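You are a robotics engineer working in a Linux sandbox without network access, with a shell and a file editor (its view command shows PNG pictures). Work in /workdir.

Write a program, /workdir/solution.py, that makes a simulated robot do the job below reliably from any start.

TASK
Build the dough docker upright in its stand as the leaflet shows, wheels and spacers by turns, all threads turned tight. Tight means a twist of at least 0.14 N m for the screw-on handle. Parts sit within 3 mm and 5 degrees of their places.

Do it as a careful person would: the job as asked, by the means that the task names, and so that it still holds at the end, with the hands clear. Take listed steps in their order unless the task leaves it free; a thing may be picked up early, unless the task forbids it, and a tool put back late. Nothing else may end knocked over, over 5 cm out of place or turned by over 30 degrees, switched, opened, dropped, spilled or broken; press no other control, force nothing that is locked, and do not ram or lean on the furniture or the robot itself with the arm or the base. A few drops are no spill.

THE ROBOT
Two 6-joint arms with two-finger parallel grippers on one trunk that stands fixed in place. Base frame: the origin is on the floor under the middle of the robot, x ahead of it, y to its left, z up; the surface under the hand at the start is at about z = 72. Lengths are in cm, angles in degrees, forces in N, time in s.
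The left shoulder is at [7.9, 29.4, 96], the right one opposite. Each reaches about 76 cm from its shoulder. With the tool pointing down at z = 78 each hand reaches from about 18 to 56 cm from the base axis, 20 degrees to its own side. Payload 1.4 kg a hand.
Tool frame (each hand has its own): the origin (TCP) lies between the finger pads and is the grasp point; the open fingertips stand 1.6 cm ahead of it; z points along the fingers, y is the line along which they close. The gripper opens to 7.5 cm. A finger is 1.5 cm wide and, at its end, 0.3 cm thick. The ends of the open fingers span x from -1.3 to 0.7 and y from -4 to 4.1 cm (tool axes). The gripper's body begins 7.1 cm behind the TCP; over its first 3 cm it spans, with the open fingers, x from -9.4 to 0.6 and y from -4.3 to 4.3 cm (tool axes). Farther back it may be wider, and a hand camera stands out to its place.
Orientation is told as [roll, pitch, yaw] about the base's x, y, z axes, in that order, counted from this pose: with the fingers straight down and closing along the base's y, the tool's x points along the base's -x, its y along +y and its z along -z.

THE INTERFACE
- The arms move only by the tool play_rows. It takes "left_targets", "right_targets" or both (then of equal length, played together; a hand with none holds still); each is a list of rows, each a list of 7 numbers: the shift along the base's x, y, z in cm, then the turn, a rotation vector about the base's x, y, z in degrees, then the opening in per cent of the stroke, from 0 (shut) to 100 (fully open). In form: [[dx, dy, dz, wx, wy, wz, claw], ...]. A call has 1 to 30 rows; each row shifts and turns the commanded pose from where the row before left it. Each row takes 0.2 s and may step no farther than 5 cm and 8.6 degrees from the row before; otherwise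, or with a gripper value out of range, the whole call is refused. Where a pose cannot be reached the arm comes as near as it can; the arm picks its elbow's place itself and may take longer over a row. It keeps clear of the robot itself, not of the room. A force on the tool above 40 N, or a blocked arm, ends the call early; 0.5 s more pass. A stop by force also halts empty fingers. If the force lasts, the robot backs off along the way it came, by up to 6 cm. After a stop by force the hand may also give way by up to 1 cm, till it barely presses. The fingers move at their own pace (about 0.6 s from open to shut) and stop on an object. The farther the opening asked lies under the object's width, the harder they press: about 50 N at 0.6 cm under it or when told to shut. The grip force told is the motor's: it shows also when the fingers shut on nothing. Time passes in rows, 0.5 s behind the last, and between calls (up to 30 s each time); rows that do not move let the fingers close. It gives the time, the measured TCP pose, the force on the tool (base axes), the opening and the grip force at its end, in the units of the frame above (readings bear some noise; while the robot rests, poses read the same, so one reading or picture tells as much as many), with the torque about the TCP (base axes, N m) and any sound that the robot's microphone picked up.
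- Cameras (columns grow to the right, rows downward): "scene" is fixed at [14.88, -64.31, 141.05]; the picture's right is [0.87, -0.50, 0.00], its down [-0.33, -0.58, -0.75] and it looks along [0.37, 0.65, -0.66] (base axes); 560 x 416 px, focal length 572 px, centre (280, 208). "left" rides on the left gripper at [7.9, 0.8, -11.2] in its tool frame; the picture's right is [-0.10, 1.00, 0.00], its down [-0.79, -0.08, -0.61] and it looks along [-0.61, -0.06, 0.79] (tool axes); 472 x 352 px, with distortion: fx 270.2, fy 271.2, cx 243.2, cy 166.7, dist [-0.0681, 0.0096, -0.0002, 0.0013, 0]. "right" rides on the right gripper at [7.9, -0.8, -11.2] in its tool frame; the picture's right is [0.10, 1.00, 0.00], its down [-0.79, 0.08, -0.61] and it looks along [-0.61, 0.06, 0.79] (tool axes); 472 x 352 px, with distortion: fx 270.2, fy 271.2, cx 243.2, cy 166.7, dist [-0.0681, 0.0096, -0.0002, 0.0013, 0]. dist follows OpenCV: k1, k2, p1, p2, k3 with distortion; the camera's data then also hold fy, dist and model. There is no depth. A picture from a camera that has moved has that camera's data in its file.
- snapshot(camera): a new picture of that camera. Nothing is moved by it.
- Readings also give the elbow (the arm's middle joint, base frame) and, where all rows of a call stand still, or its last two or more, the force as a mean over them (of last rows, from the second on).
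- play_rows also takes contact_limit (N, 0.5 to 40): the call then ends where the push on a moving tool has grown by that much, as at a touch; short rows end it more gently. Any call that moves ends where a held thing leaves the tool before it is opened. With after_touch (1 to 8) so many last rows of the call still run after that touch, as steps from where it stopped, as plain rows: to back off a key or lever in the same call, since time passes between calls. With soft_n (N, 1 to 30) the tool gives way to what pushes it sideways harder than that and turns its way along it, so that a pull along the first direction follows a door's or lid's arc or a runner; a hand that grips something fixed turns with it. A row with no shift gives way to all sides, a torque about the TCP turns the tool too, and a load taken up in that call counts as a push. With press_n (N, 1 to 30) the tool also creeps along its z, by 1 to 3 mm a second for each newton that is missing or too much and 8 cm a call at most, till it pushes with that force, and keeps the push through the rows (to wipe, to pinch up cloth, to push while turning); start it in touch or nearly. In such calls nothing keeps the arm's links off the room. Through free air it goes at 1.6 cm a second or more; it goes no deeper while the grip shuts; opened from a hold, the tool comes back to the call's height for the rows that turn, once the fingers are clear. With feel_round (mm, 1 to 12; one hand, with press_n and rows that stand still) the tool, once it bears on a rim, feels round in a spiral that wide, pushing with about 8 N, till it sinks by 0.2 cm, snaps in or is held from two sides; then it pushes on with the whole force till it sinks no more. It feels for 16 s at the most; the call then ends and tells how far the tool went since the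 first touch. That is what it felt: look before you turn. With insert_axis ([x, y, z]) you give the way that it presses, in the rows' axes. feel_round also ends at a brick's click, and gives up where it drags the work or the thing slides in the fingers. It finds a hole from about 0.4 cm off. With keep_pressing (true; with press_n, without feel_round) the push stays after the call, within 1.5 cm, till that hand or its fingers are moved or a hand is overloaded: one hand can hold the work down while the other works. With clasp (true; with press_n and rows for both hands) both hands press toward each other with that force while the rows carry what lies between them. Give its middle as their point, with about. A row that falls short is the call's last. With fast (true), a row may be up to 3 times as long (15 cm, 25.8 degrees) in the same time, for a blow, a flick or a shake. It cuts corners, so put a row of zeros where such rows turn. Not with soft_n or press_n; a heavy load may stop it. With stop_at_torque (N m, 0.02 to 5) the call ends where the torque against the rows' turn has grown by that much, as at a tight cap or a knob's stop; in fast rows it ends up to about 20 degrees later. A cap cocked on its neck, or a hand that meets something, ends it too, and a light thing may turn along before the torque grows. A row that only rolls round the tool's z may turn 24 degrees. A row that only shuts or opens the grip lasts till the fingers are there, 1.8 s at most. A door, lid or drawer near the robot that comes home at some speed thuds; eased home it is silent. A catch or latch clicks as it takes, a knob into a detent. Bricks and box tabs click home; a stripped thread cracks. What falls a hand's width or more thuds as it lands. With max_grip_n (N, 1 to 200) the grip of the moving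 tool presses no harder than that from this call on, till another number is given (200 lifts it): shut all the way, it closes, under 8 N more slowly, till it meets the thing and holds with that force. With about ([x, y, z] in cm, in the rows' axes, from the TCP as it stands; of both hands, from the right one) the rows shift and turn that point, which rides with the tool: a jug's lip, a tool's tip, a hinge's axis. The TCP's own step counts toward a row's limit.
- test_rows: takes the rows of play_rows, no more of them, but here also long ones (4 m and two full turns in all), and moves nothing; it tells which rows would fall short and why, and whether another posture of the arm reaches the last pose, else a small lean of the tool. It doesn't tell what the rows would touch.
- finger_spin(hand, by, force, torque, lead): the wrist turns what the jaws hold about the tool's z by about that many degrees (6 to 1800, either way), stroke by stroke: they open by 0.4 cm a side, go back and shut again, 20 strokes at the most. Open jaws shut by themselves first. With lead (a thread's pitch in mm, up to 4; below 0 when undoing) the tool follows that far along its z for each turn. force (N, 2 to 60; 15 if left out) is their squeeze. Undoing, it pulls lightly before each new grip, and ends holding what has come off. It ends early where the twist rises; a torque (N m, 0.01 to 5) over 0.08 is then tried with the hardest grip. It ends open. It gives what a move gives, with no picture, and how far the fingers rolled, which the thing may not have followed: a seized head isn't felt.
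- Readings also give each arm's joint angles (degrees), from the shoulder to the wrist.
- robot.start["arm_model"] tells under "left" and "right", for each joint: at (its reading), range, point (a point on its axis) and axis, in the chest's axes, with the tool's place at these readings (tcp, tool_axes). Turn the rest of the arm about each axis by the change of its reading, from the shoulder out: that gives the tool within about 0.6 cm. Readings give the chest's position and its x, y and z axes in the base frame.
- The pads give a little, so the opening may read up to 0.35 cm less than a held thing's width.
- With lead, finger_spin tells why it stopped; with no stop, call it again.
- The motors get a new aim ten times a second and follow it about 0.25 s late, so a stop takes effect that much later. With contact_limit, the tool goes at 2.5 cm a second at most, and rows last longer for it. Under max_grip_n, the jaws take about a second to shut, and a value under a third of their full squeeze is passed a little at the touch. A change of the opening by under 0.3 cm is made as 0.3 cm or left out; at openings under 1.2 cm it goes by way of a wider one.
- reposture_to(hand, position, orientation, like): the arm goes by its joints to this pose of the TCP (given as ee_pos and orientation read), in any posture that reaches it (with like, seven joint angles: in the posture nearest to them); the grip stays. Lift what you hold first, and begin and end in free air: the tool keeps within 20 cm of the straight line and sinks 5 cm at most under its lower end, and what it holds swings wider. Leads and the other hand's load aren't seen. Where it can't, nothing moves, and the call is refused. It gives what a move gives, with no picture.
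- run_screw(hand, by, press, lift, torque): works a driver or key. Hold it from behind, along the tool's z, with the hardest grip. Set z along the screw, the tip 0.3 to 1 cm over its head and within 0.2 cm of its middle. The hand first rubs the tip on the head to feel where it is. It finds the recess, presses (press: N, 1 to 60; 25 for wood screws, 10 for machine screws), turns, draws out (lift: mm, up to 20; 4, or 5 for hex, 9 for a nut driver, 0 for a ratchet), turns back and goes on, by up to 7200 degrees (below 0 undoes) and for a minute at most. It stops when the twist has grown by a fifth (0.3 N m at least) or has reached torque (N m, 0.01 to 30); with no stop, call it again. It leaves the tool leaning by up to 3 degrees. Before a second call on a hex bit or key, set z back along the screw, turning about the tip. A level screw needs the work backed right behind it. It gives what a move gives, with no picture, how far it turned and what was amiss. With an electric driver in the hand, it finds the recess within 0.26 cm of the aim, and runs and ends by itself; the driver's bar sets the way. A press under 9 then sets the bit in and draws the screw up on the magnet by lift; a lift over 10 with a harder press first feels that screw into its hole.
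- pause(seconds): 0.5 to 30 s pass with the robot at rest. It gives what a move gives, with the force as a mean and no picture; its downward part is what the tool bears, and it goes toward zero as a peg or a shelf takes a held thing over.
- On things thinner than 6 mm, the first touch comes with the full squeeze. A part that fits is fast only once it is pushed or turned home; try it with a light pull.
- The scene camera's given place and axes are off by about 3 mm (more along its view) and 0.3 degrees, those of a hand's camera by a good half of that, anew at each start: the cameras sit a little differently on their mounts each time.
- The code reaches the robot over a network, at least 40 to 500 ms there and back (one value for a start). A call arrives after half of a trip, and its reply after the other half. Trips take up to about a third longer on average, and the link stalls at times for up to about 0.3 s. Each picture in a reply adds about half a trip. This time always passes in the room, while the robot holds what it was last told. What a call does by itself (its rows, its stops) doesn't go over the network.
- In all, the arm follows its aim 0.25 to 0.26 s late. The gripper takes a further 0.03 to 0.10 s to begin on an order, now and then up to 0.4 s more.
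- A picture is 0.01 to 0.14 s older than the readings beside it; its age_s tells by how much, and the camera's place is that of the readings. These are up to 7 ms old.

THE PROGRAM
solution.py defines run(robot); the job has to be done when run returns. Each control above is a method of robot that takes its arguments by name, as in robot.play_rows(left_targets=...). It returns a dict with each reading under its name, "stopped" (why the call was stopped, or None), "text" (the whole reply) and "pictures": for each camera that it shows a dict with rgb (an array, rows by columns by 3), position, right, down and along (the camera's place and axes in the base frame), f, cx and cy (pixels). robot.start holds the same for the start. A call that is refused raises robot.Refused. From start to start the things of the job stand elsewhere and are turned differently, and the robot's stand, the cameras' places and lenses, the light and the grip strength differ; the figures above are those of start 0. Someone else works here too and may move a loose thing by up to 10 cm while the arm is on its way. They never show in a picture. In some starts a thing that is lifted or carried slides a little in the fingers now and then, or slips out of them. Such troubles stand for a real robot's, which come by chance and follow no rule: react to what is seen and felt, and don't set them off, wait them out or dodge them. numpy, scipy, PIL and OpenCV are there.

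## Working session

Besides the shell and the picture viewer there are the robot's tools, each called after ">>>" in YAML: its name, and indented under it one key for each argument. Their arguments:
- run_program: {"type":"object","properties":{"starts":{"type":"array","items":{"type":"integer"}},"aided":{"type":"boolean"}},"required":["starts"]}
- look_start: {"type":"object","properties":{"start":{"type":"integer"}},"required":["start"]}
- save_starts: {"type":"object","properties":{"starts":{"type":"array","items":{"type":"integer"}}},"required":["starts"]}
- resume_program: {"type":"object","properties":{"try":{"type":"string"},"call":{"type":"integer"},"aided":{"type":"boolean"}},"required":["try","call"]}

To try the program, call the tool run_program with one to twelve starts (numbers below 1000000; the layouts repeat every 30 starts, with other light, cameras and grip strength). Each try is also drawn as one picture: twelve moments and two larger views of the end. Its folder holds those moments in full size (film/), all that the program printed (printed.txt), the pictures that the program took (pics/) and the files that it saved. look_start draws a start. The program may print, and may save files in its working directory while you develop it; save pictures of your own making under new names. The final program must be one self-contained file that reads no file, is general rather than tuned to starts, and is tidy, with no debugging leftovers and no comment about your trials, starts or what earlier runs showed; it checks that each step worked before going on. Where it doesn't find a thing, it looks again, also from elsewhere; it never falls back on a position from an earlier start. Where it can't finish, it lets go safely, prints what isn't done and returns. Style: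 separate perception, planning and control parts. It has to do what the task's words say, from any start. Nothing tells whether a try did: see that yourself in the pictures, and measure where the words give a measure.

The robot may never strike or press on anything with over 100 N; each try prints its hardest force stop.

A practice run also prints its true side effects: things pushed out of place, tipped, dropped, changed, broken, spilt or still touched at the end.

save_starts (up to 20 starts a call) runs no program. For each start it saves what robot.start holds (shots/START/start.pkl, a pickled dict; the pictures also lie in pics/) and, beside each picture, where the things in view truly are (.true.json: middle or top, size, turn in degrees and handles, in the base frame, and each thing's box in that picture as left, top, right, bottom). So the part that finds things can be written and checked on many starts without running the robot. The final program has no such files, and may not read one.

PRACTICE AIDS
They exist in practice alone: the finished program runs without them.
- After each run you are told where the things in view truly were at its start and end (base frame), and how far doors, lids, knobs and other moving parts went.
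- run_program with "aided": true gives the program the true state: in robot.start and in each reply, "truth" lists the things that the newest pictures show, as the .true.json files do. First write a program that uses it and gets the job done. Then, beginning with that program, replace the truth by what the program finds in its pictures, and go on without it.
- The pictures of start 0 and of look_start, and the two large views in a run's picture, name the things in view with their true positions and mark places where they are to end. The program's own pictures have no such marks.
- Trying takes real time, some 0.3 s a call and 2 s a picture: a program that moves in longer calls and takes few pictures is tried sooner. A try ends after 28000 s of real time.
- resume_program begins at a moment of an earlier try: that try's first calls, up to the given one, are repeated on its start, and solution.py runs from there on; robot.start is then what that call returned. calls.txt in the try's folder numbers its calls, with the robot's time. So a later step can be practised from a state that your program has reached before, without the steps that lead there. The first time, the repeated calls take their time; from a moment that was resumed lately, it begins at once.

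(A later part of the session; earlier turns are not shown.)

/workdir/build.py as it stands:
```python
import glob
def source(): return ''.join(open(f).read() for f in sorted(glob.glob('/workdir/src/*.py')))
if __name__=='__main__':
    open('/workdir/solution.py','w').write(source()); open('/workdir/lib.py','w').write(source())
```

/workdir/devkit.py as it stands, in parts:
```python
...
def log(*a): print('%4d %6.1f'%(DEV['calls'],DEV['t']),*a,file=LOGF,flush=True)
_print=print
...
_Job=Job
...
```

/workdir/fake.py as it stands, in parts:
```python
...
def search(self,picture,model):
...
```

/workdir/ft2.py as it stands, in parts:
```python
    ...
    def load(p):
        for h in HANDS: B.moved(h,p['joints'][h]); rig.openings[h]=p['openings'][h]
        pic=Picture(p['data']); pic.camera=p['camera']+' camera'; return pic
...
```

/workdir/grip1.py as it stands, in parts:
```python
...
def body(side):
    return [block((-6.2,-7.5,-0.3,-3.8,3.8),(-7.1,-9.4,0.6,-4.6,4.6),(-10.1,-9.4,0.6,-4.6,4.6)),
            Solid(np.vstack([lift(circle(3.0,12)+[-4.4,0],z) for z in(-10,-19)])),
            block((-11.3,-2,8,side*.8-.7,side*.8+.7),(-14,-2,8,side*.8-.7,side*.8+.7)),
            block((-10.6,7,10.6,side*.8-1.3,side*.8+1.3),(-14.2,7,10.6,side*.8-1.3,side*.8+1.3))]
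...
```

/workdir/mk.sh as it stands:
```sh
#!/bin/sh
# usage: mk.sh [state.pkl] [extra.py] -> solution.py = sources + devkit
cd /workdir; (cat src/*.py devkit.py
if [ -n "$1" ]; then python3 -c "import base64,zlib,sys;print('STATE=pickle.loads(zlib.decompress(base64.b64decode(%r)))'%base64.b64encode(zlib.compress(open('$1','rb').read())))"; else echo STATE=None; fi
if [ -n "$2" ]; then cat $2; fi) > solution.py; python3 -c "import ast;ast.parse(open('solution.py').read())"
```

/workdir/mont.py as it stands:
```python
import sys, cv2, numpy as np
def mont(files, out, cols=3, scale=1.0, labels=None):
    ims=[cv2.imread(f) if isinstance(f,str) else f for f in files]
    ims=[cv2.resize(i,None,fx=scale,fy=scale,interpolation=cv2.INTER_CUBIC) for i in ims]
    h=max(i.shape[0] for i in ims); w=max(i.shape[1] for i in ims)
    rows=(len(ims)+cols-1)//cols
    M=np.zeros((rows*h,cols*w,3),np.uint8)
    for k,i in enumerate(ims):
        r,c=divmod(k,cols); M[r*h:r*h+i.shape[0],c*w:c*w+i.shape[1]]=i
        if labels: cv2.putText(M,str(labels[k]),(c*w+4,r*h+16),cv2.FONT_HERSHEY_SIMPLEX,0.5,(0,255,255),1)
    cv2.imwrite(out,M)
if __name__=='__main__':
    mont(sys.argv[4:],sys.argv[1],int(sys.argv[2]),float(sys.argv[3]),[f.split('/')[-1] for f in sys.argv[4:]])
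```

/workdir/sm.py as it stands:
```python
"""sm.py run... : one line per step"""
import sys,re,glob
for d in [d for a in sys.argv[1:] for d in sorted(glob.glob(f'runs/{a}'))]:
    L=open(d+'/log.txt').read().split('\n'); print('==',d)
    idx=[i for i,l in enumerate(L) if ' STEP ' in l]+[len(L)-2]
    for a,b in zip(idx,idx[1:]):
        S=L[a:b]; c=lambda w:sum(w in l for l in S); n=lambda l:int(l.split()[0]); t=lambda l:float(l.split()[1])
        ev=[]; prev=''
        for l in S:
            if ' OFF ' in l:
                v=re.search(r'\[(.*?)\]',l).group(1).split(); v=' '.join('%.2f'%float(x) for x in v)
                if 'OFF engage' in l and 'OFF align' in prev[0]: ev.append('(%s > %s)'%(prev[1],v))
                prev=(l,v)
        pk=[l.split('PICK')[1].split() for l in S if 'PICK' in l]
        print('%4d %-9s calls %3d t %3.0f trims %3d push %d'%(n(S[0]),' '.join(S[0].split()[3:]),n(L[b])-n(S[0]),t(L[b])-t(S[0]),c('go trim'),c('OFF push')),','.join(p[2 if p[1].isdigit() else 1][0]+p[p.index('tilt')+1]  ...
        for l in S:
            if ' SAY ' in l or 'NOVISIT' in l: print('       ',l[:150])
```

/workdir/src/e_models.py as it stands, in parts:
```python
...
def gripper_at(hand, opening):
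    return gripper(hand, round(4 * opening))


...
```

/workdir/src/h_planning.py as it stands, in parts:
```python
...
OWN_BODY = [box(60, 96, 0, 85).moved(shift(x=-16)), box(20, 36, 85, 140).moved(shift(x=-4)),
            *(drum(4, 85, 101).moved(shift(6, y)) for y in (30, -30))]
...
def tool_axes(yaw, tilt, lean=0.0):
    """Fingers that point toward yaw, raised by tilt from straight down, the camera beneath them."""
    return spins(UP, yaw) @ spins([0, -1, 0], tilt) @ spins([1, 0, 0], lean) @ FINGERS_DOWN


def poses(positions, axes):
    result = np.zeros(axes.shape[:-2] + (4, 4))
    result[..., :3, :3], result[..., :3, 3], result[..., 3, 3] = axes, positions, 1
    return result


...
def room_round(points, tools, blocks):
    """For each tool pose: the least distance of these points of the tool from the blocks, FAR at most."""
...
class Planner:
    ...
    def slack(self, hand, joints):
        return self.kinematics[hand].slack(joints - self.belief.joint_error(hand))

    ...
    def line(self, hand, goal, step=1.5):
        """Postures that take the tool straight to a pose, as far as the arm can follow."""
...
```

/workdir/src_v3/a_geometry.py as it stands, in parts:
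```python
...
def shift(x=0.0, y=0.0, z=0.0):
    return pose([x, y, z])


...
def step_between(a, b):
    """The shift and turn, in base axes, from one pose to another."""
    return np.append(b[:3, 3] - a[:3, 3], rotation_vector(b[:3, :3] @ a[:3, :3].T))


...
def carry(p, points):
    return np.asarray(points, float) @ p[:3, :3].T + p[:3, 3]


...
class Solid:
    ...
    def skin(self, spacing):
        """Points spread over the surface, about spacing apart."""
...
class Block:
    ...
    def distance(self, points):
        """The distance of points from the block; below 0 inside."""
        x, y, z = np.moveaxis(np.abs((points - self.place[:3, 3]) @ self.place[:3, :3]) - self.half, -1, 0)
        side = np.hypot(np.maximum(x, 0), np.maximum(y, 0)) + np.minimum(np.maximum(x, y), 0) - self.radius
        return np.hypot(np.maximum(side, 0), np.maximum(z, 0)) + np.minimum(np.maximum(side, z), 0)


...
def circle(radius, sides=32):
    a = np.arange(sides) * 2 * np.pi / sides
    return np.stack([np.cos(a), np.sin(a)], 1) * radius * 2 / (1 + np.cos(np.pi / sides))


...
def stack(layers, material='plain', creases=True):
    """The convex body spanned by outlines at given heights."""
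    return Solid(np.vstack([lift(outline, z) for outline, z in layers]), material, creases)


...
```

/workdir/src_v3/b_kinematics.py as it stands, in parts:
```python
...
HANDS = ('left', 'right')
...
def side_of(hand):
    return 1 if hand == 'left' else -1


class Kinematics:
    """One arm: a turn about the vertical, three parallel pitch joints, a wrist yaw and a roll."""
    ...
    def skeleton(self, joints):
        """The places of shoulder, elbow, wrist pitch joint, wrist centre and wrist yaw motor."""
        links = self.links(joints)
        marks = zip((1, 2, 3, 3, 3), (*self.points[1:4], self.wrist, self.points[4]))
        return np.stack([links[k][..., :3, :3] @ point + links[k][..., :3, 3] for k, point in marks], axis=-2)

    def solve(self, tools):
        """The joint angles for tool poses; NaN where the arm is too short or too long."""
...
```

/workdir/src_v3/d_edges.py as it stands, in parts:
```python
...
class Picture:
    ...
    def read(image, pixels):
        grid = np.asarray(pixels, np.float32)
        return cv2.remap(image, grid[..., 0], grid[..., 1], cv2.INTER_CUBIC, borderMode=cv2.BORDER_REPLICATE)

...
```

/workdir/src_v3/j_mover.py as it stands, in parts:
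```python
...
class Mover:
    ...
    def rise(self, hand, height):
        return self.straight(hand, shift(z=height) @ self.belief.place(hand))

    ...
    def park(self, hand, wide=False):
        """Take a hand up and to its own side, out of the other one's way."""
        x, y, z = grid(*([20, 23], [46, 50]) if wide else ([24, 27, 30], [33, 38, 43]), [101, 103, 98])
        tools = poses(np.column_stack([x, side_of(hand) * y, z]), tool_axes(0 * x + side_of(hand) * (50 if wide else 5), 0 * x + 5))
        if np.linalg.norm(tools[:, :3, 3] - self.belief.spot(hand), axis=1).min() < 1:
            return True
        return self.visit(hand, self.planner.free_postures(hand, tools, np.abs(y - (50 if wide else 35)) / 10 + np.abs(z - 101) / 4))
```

View /workdir/runs/025_start75/film.png

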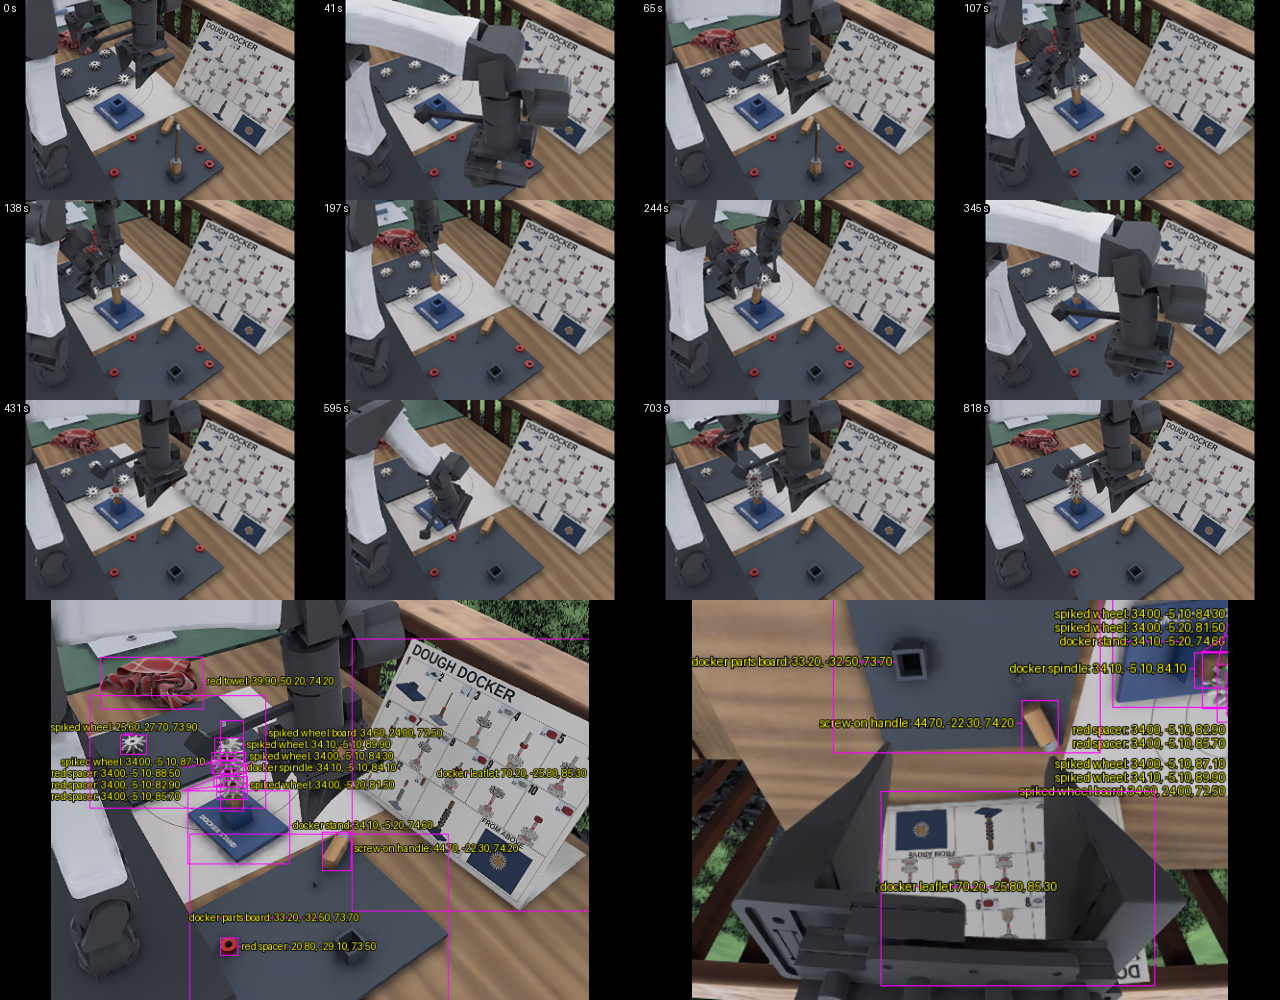

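```bash
cd /workdir && cat > x2.py <<'E'
import re
def run(robot):
    job=_Job(robot); rig=job.rig; P=job.planner; out=[]; rng=np.random.default_rng(1); P.keep_out=[job.scout.UNKNOWN_AIR]
    for h in HANDS: job.mover.rise(h,6)
    for h in HANDS: job.mover.park(h,wide=True)
    t0=time.time()
    for h in HANDS:
        K=rig.kinematics[h]; N=150000; s=side_of(h)
        z=np.where(rng.random(N)<.6,rng.uniform(74,82,N),rng.uniform(82,104,N)); p=np.c_[rng.uniform(14,40,N),s*rng.uniform(-42,55,N),z]
        outw=np.degrees(np.arctan2(p[:,1]-K.points[0][1],p[:,0]-6))
        T=poses(p,tool_axes(outw+rng.uniform(-120,120,N),np.where(z<82,rng.uniform(-40,58,N),rng.uniform(-30,100,N)),rng.normal(0,6,N)))
        q=K.solve(T); ok=K.slack(q)>2; T,q=T[ok],q[ok]
        room=np.concatenate([np.minimum(room_round(gripper_at(h,7.5).body_skin,T[i:i+500],OWN_BODY),np.min([b.distance(K.skeleton(q[i:i+500])[:,1:]).min(1)-4 for b in OWN_BODY[:2]],axis=0)) for i in range(0,len(T),500)])
        keep=(room>-1)&((room<3.99)|(rng.random(len(T))<.06)); T,q=T[keep],q[keep]; _print(h,len(T))
        for k in range(min(len(T),1100)):
            claw=float(rng.choice([30,56,100])); safe=shift(9,0,6)@T[k]
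            rows=[[*map(float,step_between(a,b)),claw] for a,b in((rig.aim[h],safe),(safe,T[k]))]
            rep=robot.test_rows(**{h+'_targets':rows}); out.append((h,q[k],T[k],claw,rep['text']))
            if k<4: _print(T[k][:3,3],rep['text'][:400])
            if time.time()-t0>(700 if h=='left' else 1400): break
    pickle.dump((out,robot.start['arm_model'],robot.start['chest position']),open('t.pkl','wb')); _print(len(out),time.time()-t0)
E
./mk.sh "" x2.py
```

```text
(no output)
```

>>> run_program:
  starts: [0]
  aided: true

```text
start 0: the program ran to its end; ended at 388 s after 2204 calls; force stops 0; side effects: none; picture: runs/026_start0/film.png
truly, at the start (base frame, cm): docker stand middle [43.4, 7.6, 74.6], turned -30.0 degrees; docker spindle middle [40.6, -26.4, 83.9], turned -88.0 degrees; spiked wheel middle [32.1, 27.2, 73.9], turned -109.0 degrees; red spacer middle [51.2, -29.5, 73.5], turned -88.0 degrees; spiked wheel middle [34.3, 38.2, 73.9], turned -27.0 degrees; red spacer middle [27.0, -9.5, 73.5], turned 71.0 degrees; spiked wheel middle [54.8, 47.5, 73.9], turned -63.0 degrees; red spacer middle [26.1, -16.3, 73.5], turned -21.0 degrees; spiked wheel middle [45.8, 43.8, 73.9], turned -158.0 degrees; red spacer middle [46.9, -25.3, 73.5], turned -43.0 degrees; spiked wheel middle [48.8, 34.5, 73.9], turned 156.0 degrees; screw-on handle middle [45.7, -20.2, 74.2], turned 102.0 degrees; docker parts board middle [38.3, -19.5, 73.7], turned -88.0 degrees; spiked wheel board middle [43.2, 39.1, 72.5], turned -91.0 degrees; docker leaflet middle [69.8, -14.8, 85.3], turned -90.0 degrees
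truly, at the end (base frame, cm): docker stand middle [43.4, 7.6, 74.6], turned -30.0 degrees; docker spindle middle [40.6, -26.4, 83.9], turned -88.0 degrees; spiked wheel middle [32.1, 27.2, 73.9], turned -109.0 degrees; red spacer middle [51.2, -29.5, 73.5], turned -88.0 degrees; spiked wheel middle [34.3, 38.2, 73.9], turned -27.0 degrees; red spacer middle [27.0, -9.5, 73.5], turned 71.0 degrees; spiked wheel middle [54.8, 47.5, 73.9], turned -63.0 degrees; red spacer middle [26.1, -16.3, 73.5], turned -21.0 degrees; spiked wheel middle [45.8, 43.8, 73.9], turned -158.0 degrees; red spacer middle [46.9, -25.3, 73.5], turned -43.0 degrees; spiked wheel middle [48.8, 34.5, 73.9], turned 156.0 degrees; screw-on handle middle [45.7, -20.2, 74.2], turned 102.0 degrees; spiked wheel board middle [43.2, 39.1, 72.5], turned -91.0 degrees; red towel middle [44.9, 65.2, 74.2], its own corners [[40.6, 54.7, 74.6], [53.8, 58.7, 72.3], [45.9, 61.4, 78.0], [35.0, 76.0, 72.3]], 19% lying open; docker parts board middle [38.3, -19.5, 73.7], turned -88.0 degrees
left 24799
[16.45 48.65 94.65] every row is in reach
[17.31 32.27 75.85] left hand would fall short: row 2 (row 2: the arm would meet the robot's body; short by 5.7 cm and 0.0 degrees; no clear posture reaches the last pose from here; it does with the tool turned by [-29.0, 7.0, -2.0] degrees about the base axes)
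[39.82  3.14 79.23] every row is in reach
[23.43 -4.16 89.97] left hand would fall short: row 1, 2 (row 1: joint 4 at its end (1 is at the shoulder); short by 10.4 cm and 28.0 degrees; another posture of the arm reaches the last pose)
right 24965
[29.65 38.35 87.77] right hand would fall short: row 2 (row 2: the arm would meet the robot's body; short by 0.8 cm and 0.0 degrees; no clear posture reaches the last pose from here; it does with the tool turned by [-8.0, 7.0, 11.0] degrees about the base axes)
[30.1   2.79 80.37] right hand would fall short: row 1, 2 (row 1: joint 6 at its end (1 is at the shoulder); short by 31.3 cm and 86.0 degrees; another posture of the arm reaches the last pose)
[ 17.89 -52.27  76.11] every row is in reach
[ 25.04 -39.06  92.88] every row is in reach
2200 369.2078387737274
```

```bash
cd /workdir && cat > g1.py <<'E'
exec(open('dbg.py').read())
import re
out,am,chest=pickle.load(open('runs/026_start0/t.pkl','rb')); K={h:Kinematics(am[h],chest) for h in HANDS}
D=[]; why=collections.Counter()
for h,q,T,claw,t in out:
    m=re.search(r"short: row ([\d, ]+) \(row (\d): ([^;]*); short by ([\d.]+) cm and ([\d.]+)",t)
    key='ok' if 'every row' in t else (m.group(1),m.group(3)[:28]) if m else t[:80]; why[key]+=1
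    if key=='ok': D.append((h,q,T,claw,0,0))
    elif m and m.group(1)=='2' and 'body' in m.group(3): D.append((h,q,T,claw,float(m.group(4)),float(m.group(5))))
def parts(h,q,T,claw):
    G=gripper_at(h,claw*.075); sk=K[h].skeleton(q); line=lambda a,b:a+(b-a)*np.linspace(0,1,12)[:,None]
    return dict(fing=carry(T,G.finger_skin),body=carry(T,G.body[0].skin(1)),motor=carry(T,G.body[1].skin(1)),brk=carry(T,G.body[2].skin(1)),cam=carry(T,G.body[3].skin(.7)),upper=line(sk[0],sk[1])[4:],fore=line(sk[1],sk[2]),wrist=sk[3:])
if __name__=='__main__':
    print(why)
    y=np.array([d[4]+d[5]>0 for d in D]); R=[]
    for d in D:
        P=parts(*d[:4]); R.append([[b.distance(p).min() for b in OWN_BODY] for p in P.values()])
    R=np.array(R); pickle.dump(R,open('g1.pkl','wb'))
    for i,n in enumerate(P): print('%6s'%n,'ok poses: least distances to plinth, trunk, bases:',np.sort(R[~y,i],axis=0)[[0,5]].T.round(1).tolist())
E
python3 g1.py
```

```text
Counter({'ok': 1043, ('2', 'the arm would meet the robot'): 683, ('1, 2', 'joint 6 at its end (1 is at '): 200, ('1, 2', 'joint 4 at its end (1 is at '): 119, ('1', 'joint 4 at its end (1 is at '): 53, ('1, 2', "the arm can't take that pose"): 42, ('1, 2', 'joint 4, 6 at its end (1 is '): 19, ('1', "the arm can't take that pose"): 13, ('1, 2', 'the arm is stretched'): 12, ('1', 'the arm is stretched'): 9, ('1, 2', 'the arm would meet the robot'): 3, ('2', 'the arm would meet the other'): 2, ('1', 'joint 6 at its end (1 is at '): 2})
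  fing ok poses: least distances to plinth, trunk, bases: [[-2.7, -1.5], [0.8, 1.9], [2.8, 4.4], [1.2, 4.6]]
  body ok poses: least distances to plinth, trunk, bases: [[-1.0, -0.5], [1.3, 2.1], [2.0, 4.8], [2.3, 3.2]]
 motor ok poses: least distances to plinth, trunk, bases: [[1.3, 2.6], [0.4, 1.3], [4.5, 7.0], [2.6, 5.8]]
   brk ok poses: least distances to plinth, trunk, bases: [[-0.1, 0.7], [0.8, 1.6], [0.5, 3.5], [2.0, 3.2]]
   cam ok poses: least distances to plinth, trunk, bases: [[-1.6, -0.5], [-0.7, -0.3], [-0.7, 2.1], [0.3, 0.9]]
 upper ok poses: least distances to plinth, trunk, bases: [[13.4, 15.3], [1.5, 2.4], [1.8, 2.0], [1.8, 1.9]]
  fore ok poses: least distances to plinth, trunk, bases: [[5.4, 8.3], [1.5, 2.1], [9.1, 10.5], [9.3, 10.3]]
 wrist ok poses: least distances to plinth, trunk, bases: [[5.1, 6.8], [3.8, 4.9], [8.0, 10.1], [5.5, 9.1]]
```

```bash
cd /workdir && cat > g2.py <<'E'
exec(open('g1.py').read().split("if __name__")[0])
import matplotlib
E
python3 -c "import matplotlib" 2>&1; cat > g2.py <<'E'
exec(open('g1.py').read().split("if __name__")[0])
# scatter of the gripper's points in allowed poses, side and top view
im=np.full((900,1300,3),255,np.uint8); S=11
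col=dict(fing=(0,160,0),body=(200,0,0),motor=(0,0,220),brk=(0,170,220),cam=(170,0,170),upper=(90,90,90),fore=(0,0,0),wrist=(200,200,0))
for d in D:
    if d[4]+d[5]>0: continue
    for n,p in parts(*d[:4]).items():
        a=p[(np.abs(p[:,1])<42)&(p[:,0]<24)&((np.abs(p[:,1])<16)|(p[:,2]<88))]
        for x,y,z in a[a[:,0].argsort()[:25]]: cv2.circle(im,(int(x*S*1.5),int((132-z)*S*1.3)),1,col[n],-1)
        for k,(lo,hi) in enumerate(((70,79),(79,87),(87,135))):
            a=p[(p[:,2]>lo)&(p[:,2]<hi)&(p[:,0]<22)]
            for x,y,z in a[a[:,0].argsort()[:25]]: cv2.circle(im,(int(450+k*290+x*S),int(450-y*7)),1,col[n],-1)
for x in range(0,25,2): cv2.line(im,(int(x*S*1.5),0),(int(x*S*1.5),900),(220,220,220)); cv2.putText(im,str(x),(int(x*S*1.5),890),0,.4,(0,0,0))
for z in range(70,132,5): cv2.putText(im,str(z),(0,int((132-z)*S*1.3)),0,.4,(0,0,0))
for k in range(3):
    for x in range(0,22,4): cv2.line(im,(450+k*290+x*S,0),(450+k*290+x*S,900),(220,220,220)); cv2.putText(im,str(x),(450+k*290+x*S,890),0,.4,(0,0,0))
for y in range(-60,61,10): cv2.putText(im,str(y),(420,450-y*7),0,.4,(0,0,0))
cv2.imwrite('v/a.png',im)
E
python3 g2.py
```

```text
Traceback (most recent call last):
  File "<string>", line 1, in <module>
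    import matplotlib
ModuleNotFoundError: No module named 'matplotlib'
```

View /workdir/v/a.png

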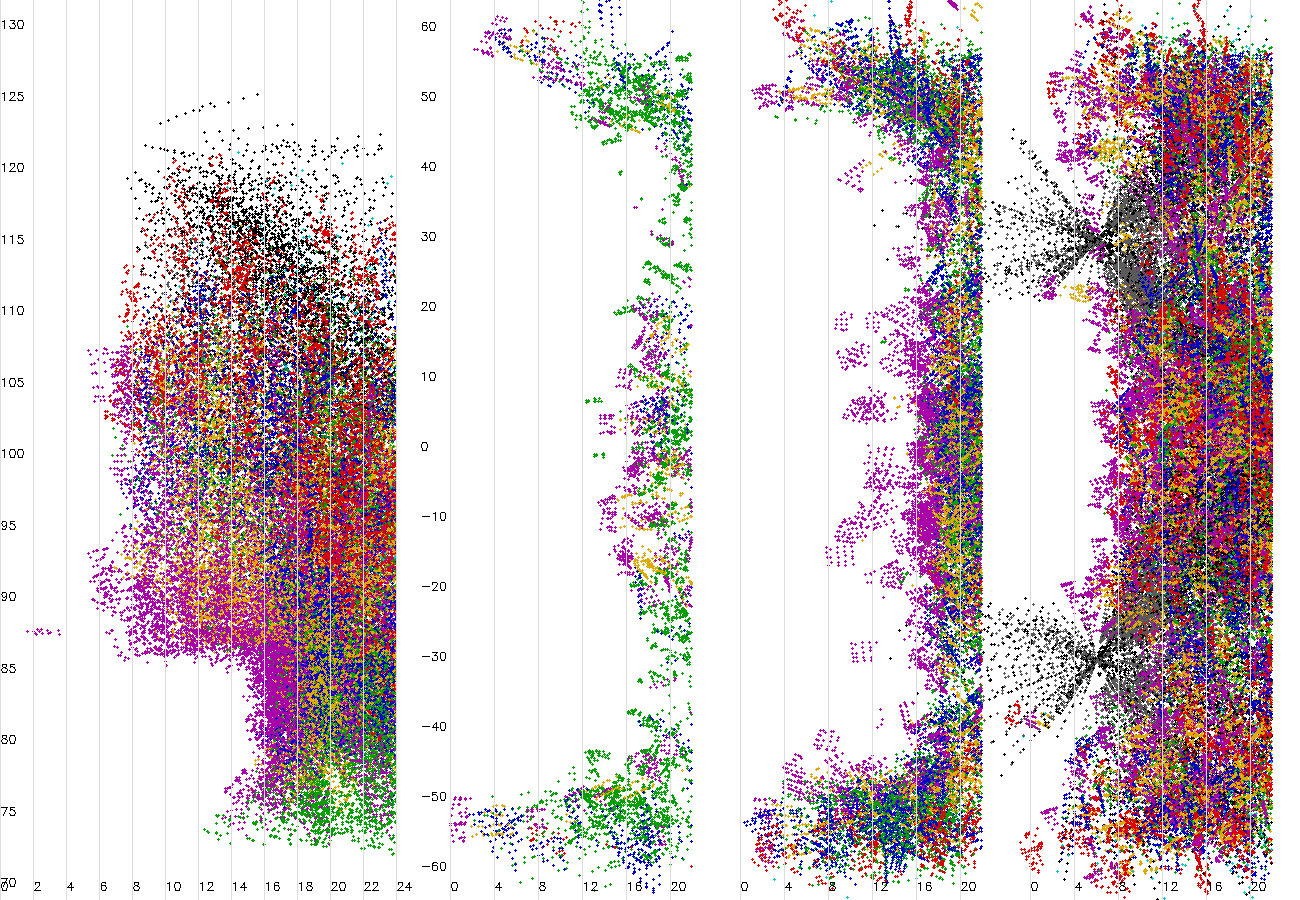

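```bash
cd /workdir && cat > g3.py <<'E'
exec(open('g1.py').read().split("if __name__")[0])
from scipy.optimize import minimize
y=np.array([d[4]+d[5]>0 for d in D]); PP=[parts(*d[:4]) for d in D]; names=list(PP[0])
def pad(L):
    L=[p[p[:,0].argsort()[:160]] for p in L]; n=max(map(len,L)); return np.array([np.vstack([p,np.repeat(p[:1],n-len(p),0)]) for p in L],np.float32)
A={n:pad([p[n] for p in PP]) for n in names}
def boxd(p,lo,hi):
    d=np.maximum(np.float32(lo)-p,p-np.float32(hi)); return np.linalg.norm(np.maximum(d,0),axis=-1)+np.minimum(d.max(-1),0)
def cyl(p,c,r,z0,z1):
    d=np.stack([np.hypot(p[...,0]-c[0],np.abs(p[...,1])-c[1])-r,np.maximum(z0-p[...,2],p[...,2]-z1)],-1); return np.linalg.norm(np.maximum(d,0),axis=-1)+np.minimum(d.max(-1),0)
def table(v):
    return np.array([[boxd(A[n],[-50,-v[1],v[2]],[v[0],v[1],v[3]]).min(1)-v[4+i], cyl(A[n],(6,30),v[12],85,v[13]).min(1)-v[4+i]+99*(n in('upper',)), boxd(A[n],[-50,-v[15],85],[v[14],v[15],140]).min(1)-v[4+i]] for i,n in enumerate(names)])
def loss(v):
    c=table(v).min((0,1)); z=np.clip(np.where(y,c,-c)/.3,-30,30); return -np.log(.02+.98/(1+np.exp(z))).mean()+1e-4*((v-v0)**2).sum()
v0=np.array([14,43,79,85, 1.5,1.5,1.5,1.5,1,4,4,4, 4,100, 2,15.]); v=v0.copy(); f=loss(v)
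for step in (2,1,1,.5,.5,.25,.25):
    for i in range(len(v)):
        for s in(step,-step):
            while True:
                w=v.copy(); w[i]+=s; g=loss(w)
                if g<f-1e-5: v,f=w,g
                else: break
print(v,f); t=table(v); c=t.min((0,1)); print('missed refusals',(y&(c>0)).sum(),(y&(c>.5)).sum(),'false refusals',(~y&(c<0)).sum(),(~y&(c<-.5)).sum(),len(y))
for k in np.flatnonzero(y&(c>.7))[:40]:
    i,j=np.unravel_index(t[:,:,k].argmin(),t.shape[:2]); print(D[k][0][0],D[k][2][:3,3].round(0),D[k][1].round(0),D[k][3:],names[i],j,'%.1f'%c[k])
E
time python3 g3.py
```

```text
[15.75 42.75 81.75 85.5   1.    2.    1.    1.   -0.75  4.    4.5   4.    5.25 99.75  1.75 15.  ] 0.13917162372803213
missed refusals 56 18 false refusals 52 18 1726
l [19. 47. 84.] [-76.   8. 138.  42.  74.  65.] (56.0, 0.6, 0.0) fing 0 1.1
l [ 19. -10.  87.] [ 73.  18. 113.  15.  95.  11.] (30.0, 0.5, 0.0) fing 0 1.1
l [23. 45. 83.] [-71.  11. 140.  38.  65.  69.] (56.0, 0.5, 0.0) fing 0 1.0
r [ 15. -36.  94.] [-32. -45. 142.  67.  89. -11.] (56.0, 3.8, 0.0) body 1 0.9
r [ 31. -28.  80.] [  7.  -1. 156.  -4.  95.   5.] (100.0, 0.6, 0.0) cam 0 0.7
r [ 15. -27.  92.] [  5. -27. 141.  70.  82.  -4.] (56.0, 3.0, 0.0) body 1 1.4
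r [ 19. -15.  91.] [ 60. -43. 154.  35. 111.  30.] (30.0, 2.5, 0.0) brk 1 1.0
r [ 21. -31.  98.] [ -6. -51. 136.  62.  91.   8.] (56.0, 0.5, 0.0) cam 1 2.2
real	2m6.209s
user	2m0.949s
sys	0m5.415s
```

```bash
cd /workdir && python3 sm.py '025_start63' '025_start64' '025_start70' '025_start8*' | grep -v "TEXT" | grep -B1 "SAY\|spindle 0\|handle 9\|NOVIS" | grep -v "^--" | cut -c1-130; awk '$1>=44 && $1<=104' runs/025_start63/log.txt | grep  "OFF\|visit\|SAY\|straight\|enter" | cut -c1-150; sed -n 95,135p src/a_geometry.py
```

```text
== runs/025_start63
  30 spindle 0 calls  96 t 107 trims  18 push 4 r20 
          98  132.3 SAY the spindle jams in the stand.
 518 wheel 8   calls  40 t  50 trims   8 push 1 l31 
 558 handle 9  calls 159 t 340 trims  17 push 0 r0 
== runs/025_start64
  30 spindle 0 calls  41 t  59 trims   8 push 1 r20 
 277 spacer 3  calls  71 t  99 trims  16 push 5 r31 
         319  444.4 SAY the spacer hangs on the shoulder of the spindle.
 549 wheel 8   calls  47 t  67 trims  13 push 1 l31 
 596 handle 9  calls 156 t 391 trims   5 push 0 r0,r14 
== runs/025_start70
  30 spindle 0 calls  46 t  66 trims   9 push 1 r20,r20 
          33   76.1 SAY the spindle is not where it was.
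 478 wheel 8   calls  74 t  99 trims  17 push 1 l31 
 552 handle 9  calls 185 t 399 trims  13 push 0 r0,r0,r14 
         566  723.3 SAY a part slipped out of the right hand.
== runs/025_start80
  30 spindle 0 calls  42 t  52 trims   7 push 1 r25 
 330 wheel 4   calls  54 t  73 trims   5 push 2 l31,l31 
         342  422.4 SAY the wheel cannot be brought to its seat as it is held.
         342  422.4 SAY the wheel cannot be brought to its seat as it is held.
 384 spacer 5  calls  43 t  57 trims   7 push 2 r31,r31 
         389  491.2 SAY the spacer is not where it was.
 427 wheel 6   calls  39 t  56 trims   7 push 2 l31 
         427  536.4 SAY no hand can get at the wheel.
 507 wheel 8   calls  51 t  78 trims   4 push 1 l45 
 558 handle 9  calls 216 t 406 trims  49 push 0 r0 
== runs/025_start84
  30 spindle 0 calls  40 t  63 trims   7 push 1 r20 
 355 spacer 7  calls  48 t  71 trims  12 push 2 r31,r31 
         358  602.2 SAY the spacer is not where it was.
 403 wheel 8   calls  37 t  58 trims   7 push 1 l31 
 440 handle 9  calls 141 t 400 trims   8 push 0 r18 
== runs/025_start87
  30 spindle 0 calls  41 t  57 trims   8 push 1 r20 
 428 wheel 8   calls  67 t  77 trims  22 push 1 l31 
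 495 handle 9  calls 159 t 379 trims   5 push 0 r26,r14 
         509  694.4 SAY the handle cannot be brought to its seat as it is held.
         509  694.4 SAY the handle cannot be brought to its seat as it is held.
  45   89.9   go visit left [32.43  4.46 80.99] miss [-0.09  0.13 -0.15] F [-1.6  3.1  1. ] Tz -0.06 w 7.5
  47   91.6   go straight right [34.99 -3.54 95.9 ] miss [-0.31 -0.18 -0.07] F [3.  2.8 0.2] Tz -0.05 w 0.88
  49   91.6  OFF keep_in_sight [-0.03  0.05  1.8 ] tilt 12.6 yaw 0.8 [0.05 0.04 0.04]
  50   92.7   go straight right [35.14 -3.61 94.17] miss [-0.14 -0.23 -0.32] F [1.3 2.3 0.3] Tz -0.03 w 0.88
  51   92.7  OFF keep_in_sight [0.31 0.22 0.53] tilt 13.4 yaw 0.5 [0.05 0.05 0.03]
  54   94.4  OFF keep_in_sight [0.61 0.7  0.49] tilt 14.1 yaw 0.6 [0.05 0.05 0.03]
  57   96.2  OFF keep_in_sight [0.55 0.7  0.39] tilt 14.0 yaw 0.6 [0.05 0.05 0.03]
  59   97.1  OFF keep_in_sight [-0.2   0.26  0.17] tilt 13.1 yaw 0.6 [0.07 0.06 0.03]
  61   98.0  OFF keep_in_sight [-0.22  0.16  0.17] tilt 13.2 yaw 0.5 [0.08 0.07 0.03]
  62   99.6 SAY TEXT right hand out of reach, approached as far as the arm can: row 4 (row 4: the arm would meet the other arm; short by 0.4 cm and 1.
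  63  100.9   go enter right [34.31 -3.75 93.93] miss [-3.06 -2.22  1.27] F [ 3.6  2.1 -0.4] Tz 0.05 w 0.88
  64  100.9  OFF enter [-0.25  0.23  0.15] tilt 14.8 yaw 1.3 [0.08 0.07 0.03]
  65  102.5   go straight right [37.77 -1.38 96.71] miss [ 0.   -0.15  0.63] F [-7.3 -3.3 -4.3] Tz -0.04 w 0.88
  66  103.7   go straight right [39.94 -3.91 96.15] miss [ 0.07 -0.21  0.19] F [-4.5 -1.5 -2.7] Tz -0.04 w 0.88
  68  103.7  OFF keep_in_sight [-0.07  0.04  2.3 ] tilt 11.8 yaw -0.5 [0.05 0.05 0.03]
  69  106.1   go straight right [40.14 -3.86 94.39] miss [ 0.31 -0.14 -0.04] F [-2.7 -0.5 -0.6] Tz -0.05 w 0.88
  70  106.1  OFF keep_in_sight [-0.16  0.4   0.82] tilt 13.3 yaw -0.7 [0.08 0.09 0.03]
  74  108.6  OFF keep_in_sight [-0.55  0.78  0.39] tilt 14.1 yaw -0.6 [0.06 0.08 0.03]
  76  109.5  OFF keep_in_sight [-0.44  0.48  0.27] tilt 13.5 yaw -0.6 [0.06 0.07 0.03]
  78  110.4  OFF keep_in_sight [-0.26  0.27  0.19] tilt 13.2 yaw -0.8 [0.07 0.08 0.03]
  80  111.5  OFF keep_in_sight [-0.22  0.23  0.2 ] tilt 13.1 yaw -1.1 [0.07 0.09 0.03]
  81  116.0   go enter right [37.82 -1.66 93.05] miss [-0.25 -0.03  0.4 ] F [1.3 0.7 0.1] Tz -0.01 w 0.88
  82  116.0  OFF enter [-0.04  0.12 -1.13] tilt 2.0 yaw 0.1 [0.13 0.13 0.04]
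  83  117.3 SAY TEXT right hand out of reach, approached as far as the arm can: row 3 (row 3: the arm would meet the other arm; short by 0.4 cm and 0.
  84  118.7   go straight right [37.66 -1.57 92.35] miss [-0.06 -0.34  2.58] F [1.4 1.2 0.2] Tz -0.01 w 0.88
  85  118.7  OFF push [-0.04  0.11 -1.78] tilt 1.6 yaw -0.1 [0.13 0.13 0.04]
  86  119.6 SAY TEXT right hand out of reach, approached as far as the arm can: row 1 (row 1: the arm would meet the other arm; short by 0.5 cm and 3.
  87  120.9   go straight right [37.69 -1.6  92.31] miss [-0.04 -0.35 -0.28] F [1.2 1.6 1. ] Tz -0.05 w 0.88
  88  121.7 SAY TEXT right hand out of reach, approached as far as the arm can: row 1 (row 1: the arm would meet the other arm; short by 0.5 cm and 0.
  89  123.0   go straight right [37.69 -1.6  92.35] miss [-0.02 -0.37  2.58] F [1.6 1.5 0.7] Tz -0.05 w 0.88
  90  123.0  OFF push [-0.03  0.1  -1.78] tilt 1.7 yaw -0.1 [0.13 0.13 0.04]
  91  124.0 SAY TEXT right hand out of reach, approached as far as the arm can: row 1 (row 1: the arm would meet the other arm; short by 0.5 cm and 3.
  92  125.3   go straight right [37.69 -1.62 92.33] miss [-0.04 -0.38 -0.27] F [2.1 1.6 0.4] Tz -0.02 w 0.88
  93  126.1 SAY TEXT right hand out of reach, approached as far as the arm can: row 1 (row 1: the arm would meet the other arm; short by 0.4 cm and 0.
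  94  127.5   go straight right [37.7  -1.62 92.35] miss [-0.01 -0.4   2.58] F [1.5 2.  0.4] Tz -0.05 w 0.88
  95  127.5  OFF push [-0.05  0.13 -1.74] tilt 1.9 yaw -0.2 [0.13 0.13 0.04]
  96  128.4 SAY TEXT right hand out of reach, approached as far as the arm can: row 1 (row 1: the arm would meet the other arm; short by 0.5 cm and 3.
  97  129.7   go straight right [37.71 -1.66 92.34] miss [-0.01 -0.42 -0.29] F [1.5 1.8 1.1] Tz 0.0 w 0.88
  98  132.3   go straight right [38.29 -1.49 99.29] miss [ 0.52 -0.2  -0.28] F [-5.1 -5.1 -4.4] Tz 0.04 w 0.88
  98  132.3 SAY the spindle jams in the stand.
  99  140.3   go visit left [ 23.15  50.27 101.37] miss [0.16 0.27 0.37] F [ 1.  -0.2  1.1] Tz 0.01 w 7.5
 100  141.2   go visit right [38.06 -1.55 99.41] miss [ 0.29 -0.27 -0.16] F [5.9 4.8 1.1] Tz -0.03 w 0.88
 102  147.1   go visit left [32.03  4.42 80.58] miss [-0.24 -0.13  0.12] F [0.6 0.  2.6] Tz 0.01 w 7.5
 104  148.8   go straight right [35.48 -3.53 95.88] miss [ 0.22 -0.16 -0.17] F [3.6 4.2 0.3] Tz -0.01 w 0.88
def spins(axis, angles):
    """Rotations about one axis by an array of angles."""
    k, a = skew(axis), np.radians(angles)[..., None, None]
    return np.eye(3) + np.sin(a) * k + (1 - np.cos(a)) * (k @ k)


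def angle_about(axis, a, b):
    """The turn about axis that takes the directions a toward the directions b."""
    return np.degrees(np.arctan2(np.cross(a, b) @ axis, (a * b).sum(-1) - (a @ axis) * (b @ axis)))


def heading(v):
    return np.degrees(np.arctan2(v[1], v[0]))


def wrap(angle, period=360.0):
    return (angle + period / 2) % period - period / 2


class Solid:
    """A convex body, given by its corners. One without a material hides things, but shows no edges."""

    def __init__(self, corners, material='plain', creases=True):
        self.corners = np.asarray(corners, float)
        self.material, self.creases = material, creases
        self.hull = ConvexHull(self.corners)
        self.planes = np.unique(self.hull.equations.round(5), axis=0)
        self.middle = self.corners.mean(0)
        self.radius = np.linalg.norm(self.corners - self.middle, axis=1).max()

    def moved(self, p):
        return Solid(carry(p, self.corners), self.material, self.creases)

    def edges(self):
        """Each edge with the normals of its two faces."""
        hull = self.hull
        for i, neighbours in enumerate(hull.neighbors):
            for k, j in enumerate(neighbours):
                if i < j and hull.equations[i, :3] @ hull.equations[j, :3] < 0.99999:
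                    a, b = self.corners[np.delete(hull.simplices[i], k)]
                    yield a, b, hull.equations[i, :3], hull.equations[j, :3]
```

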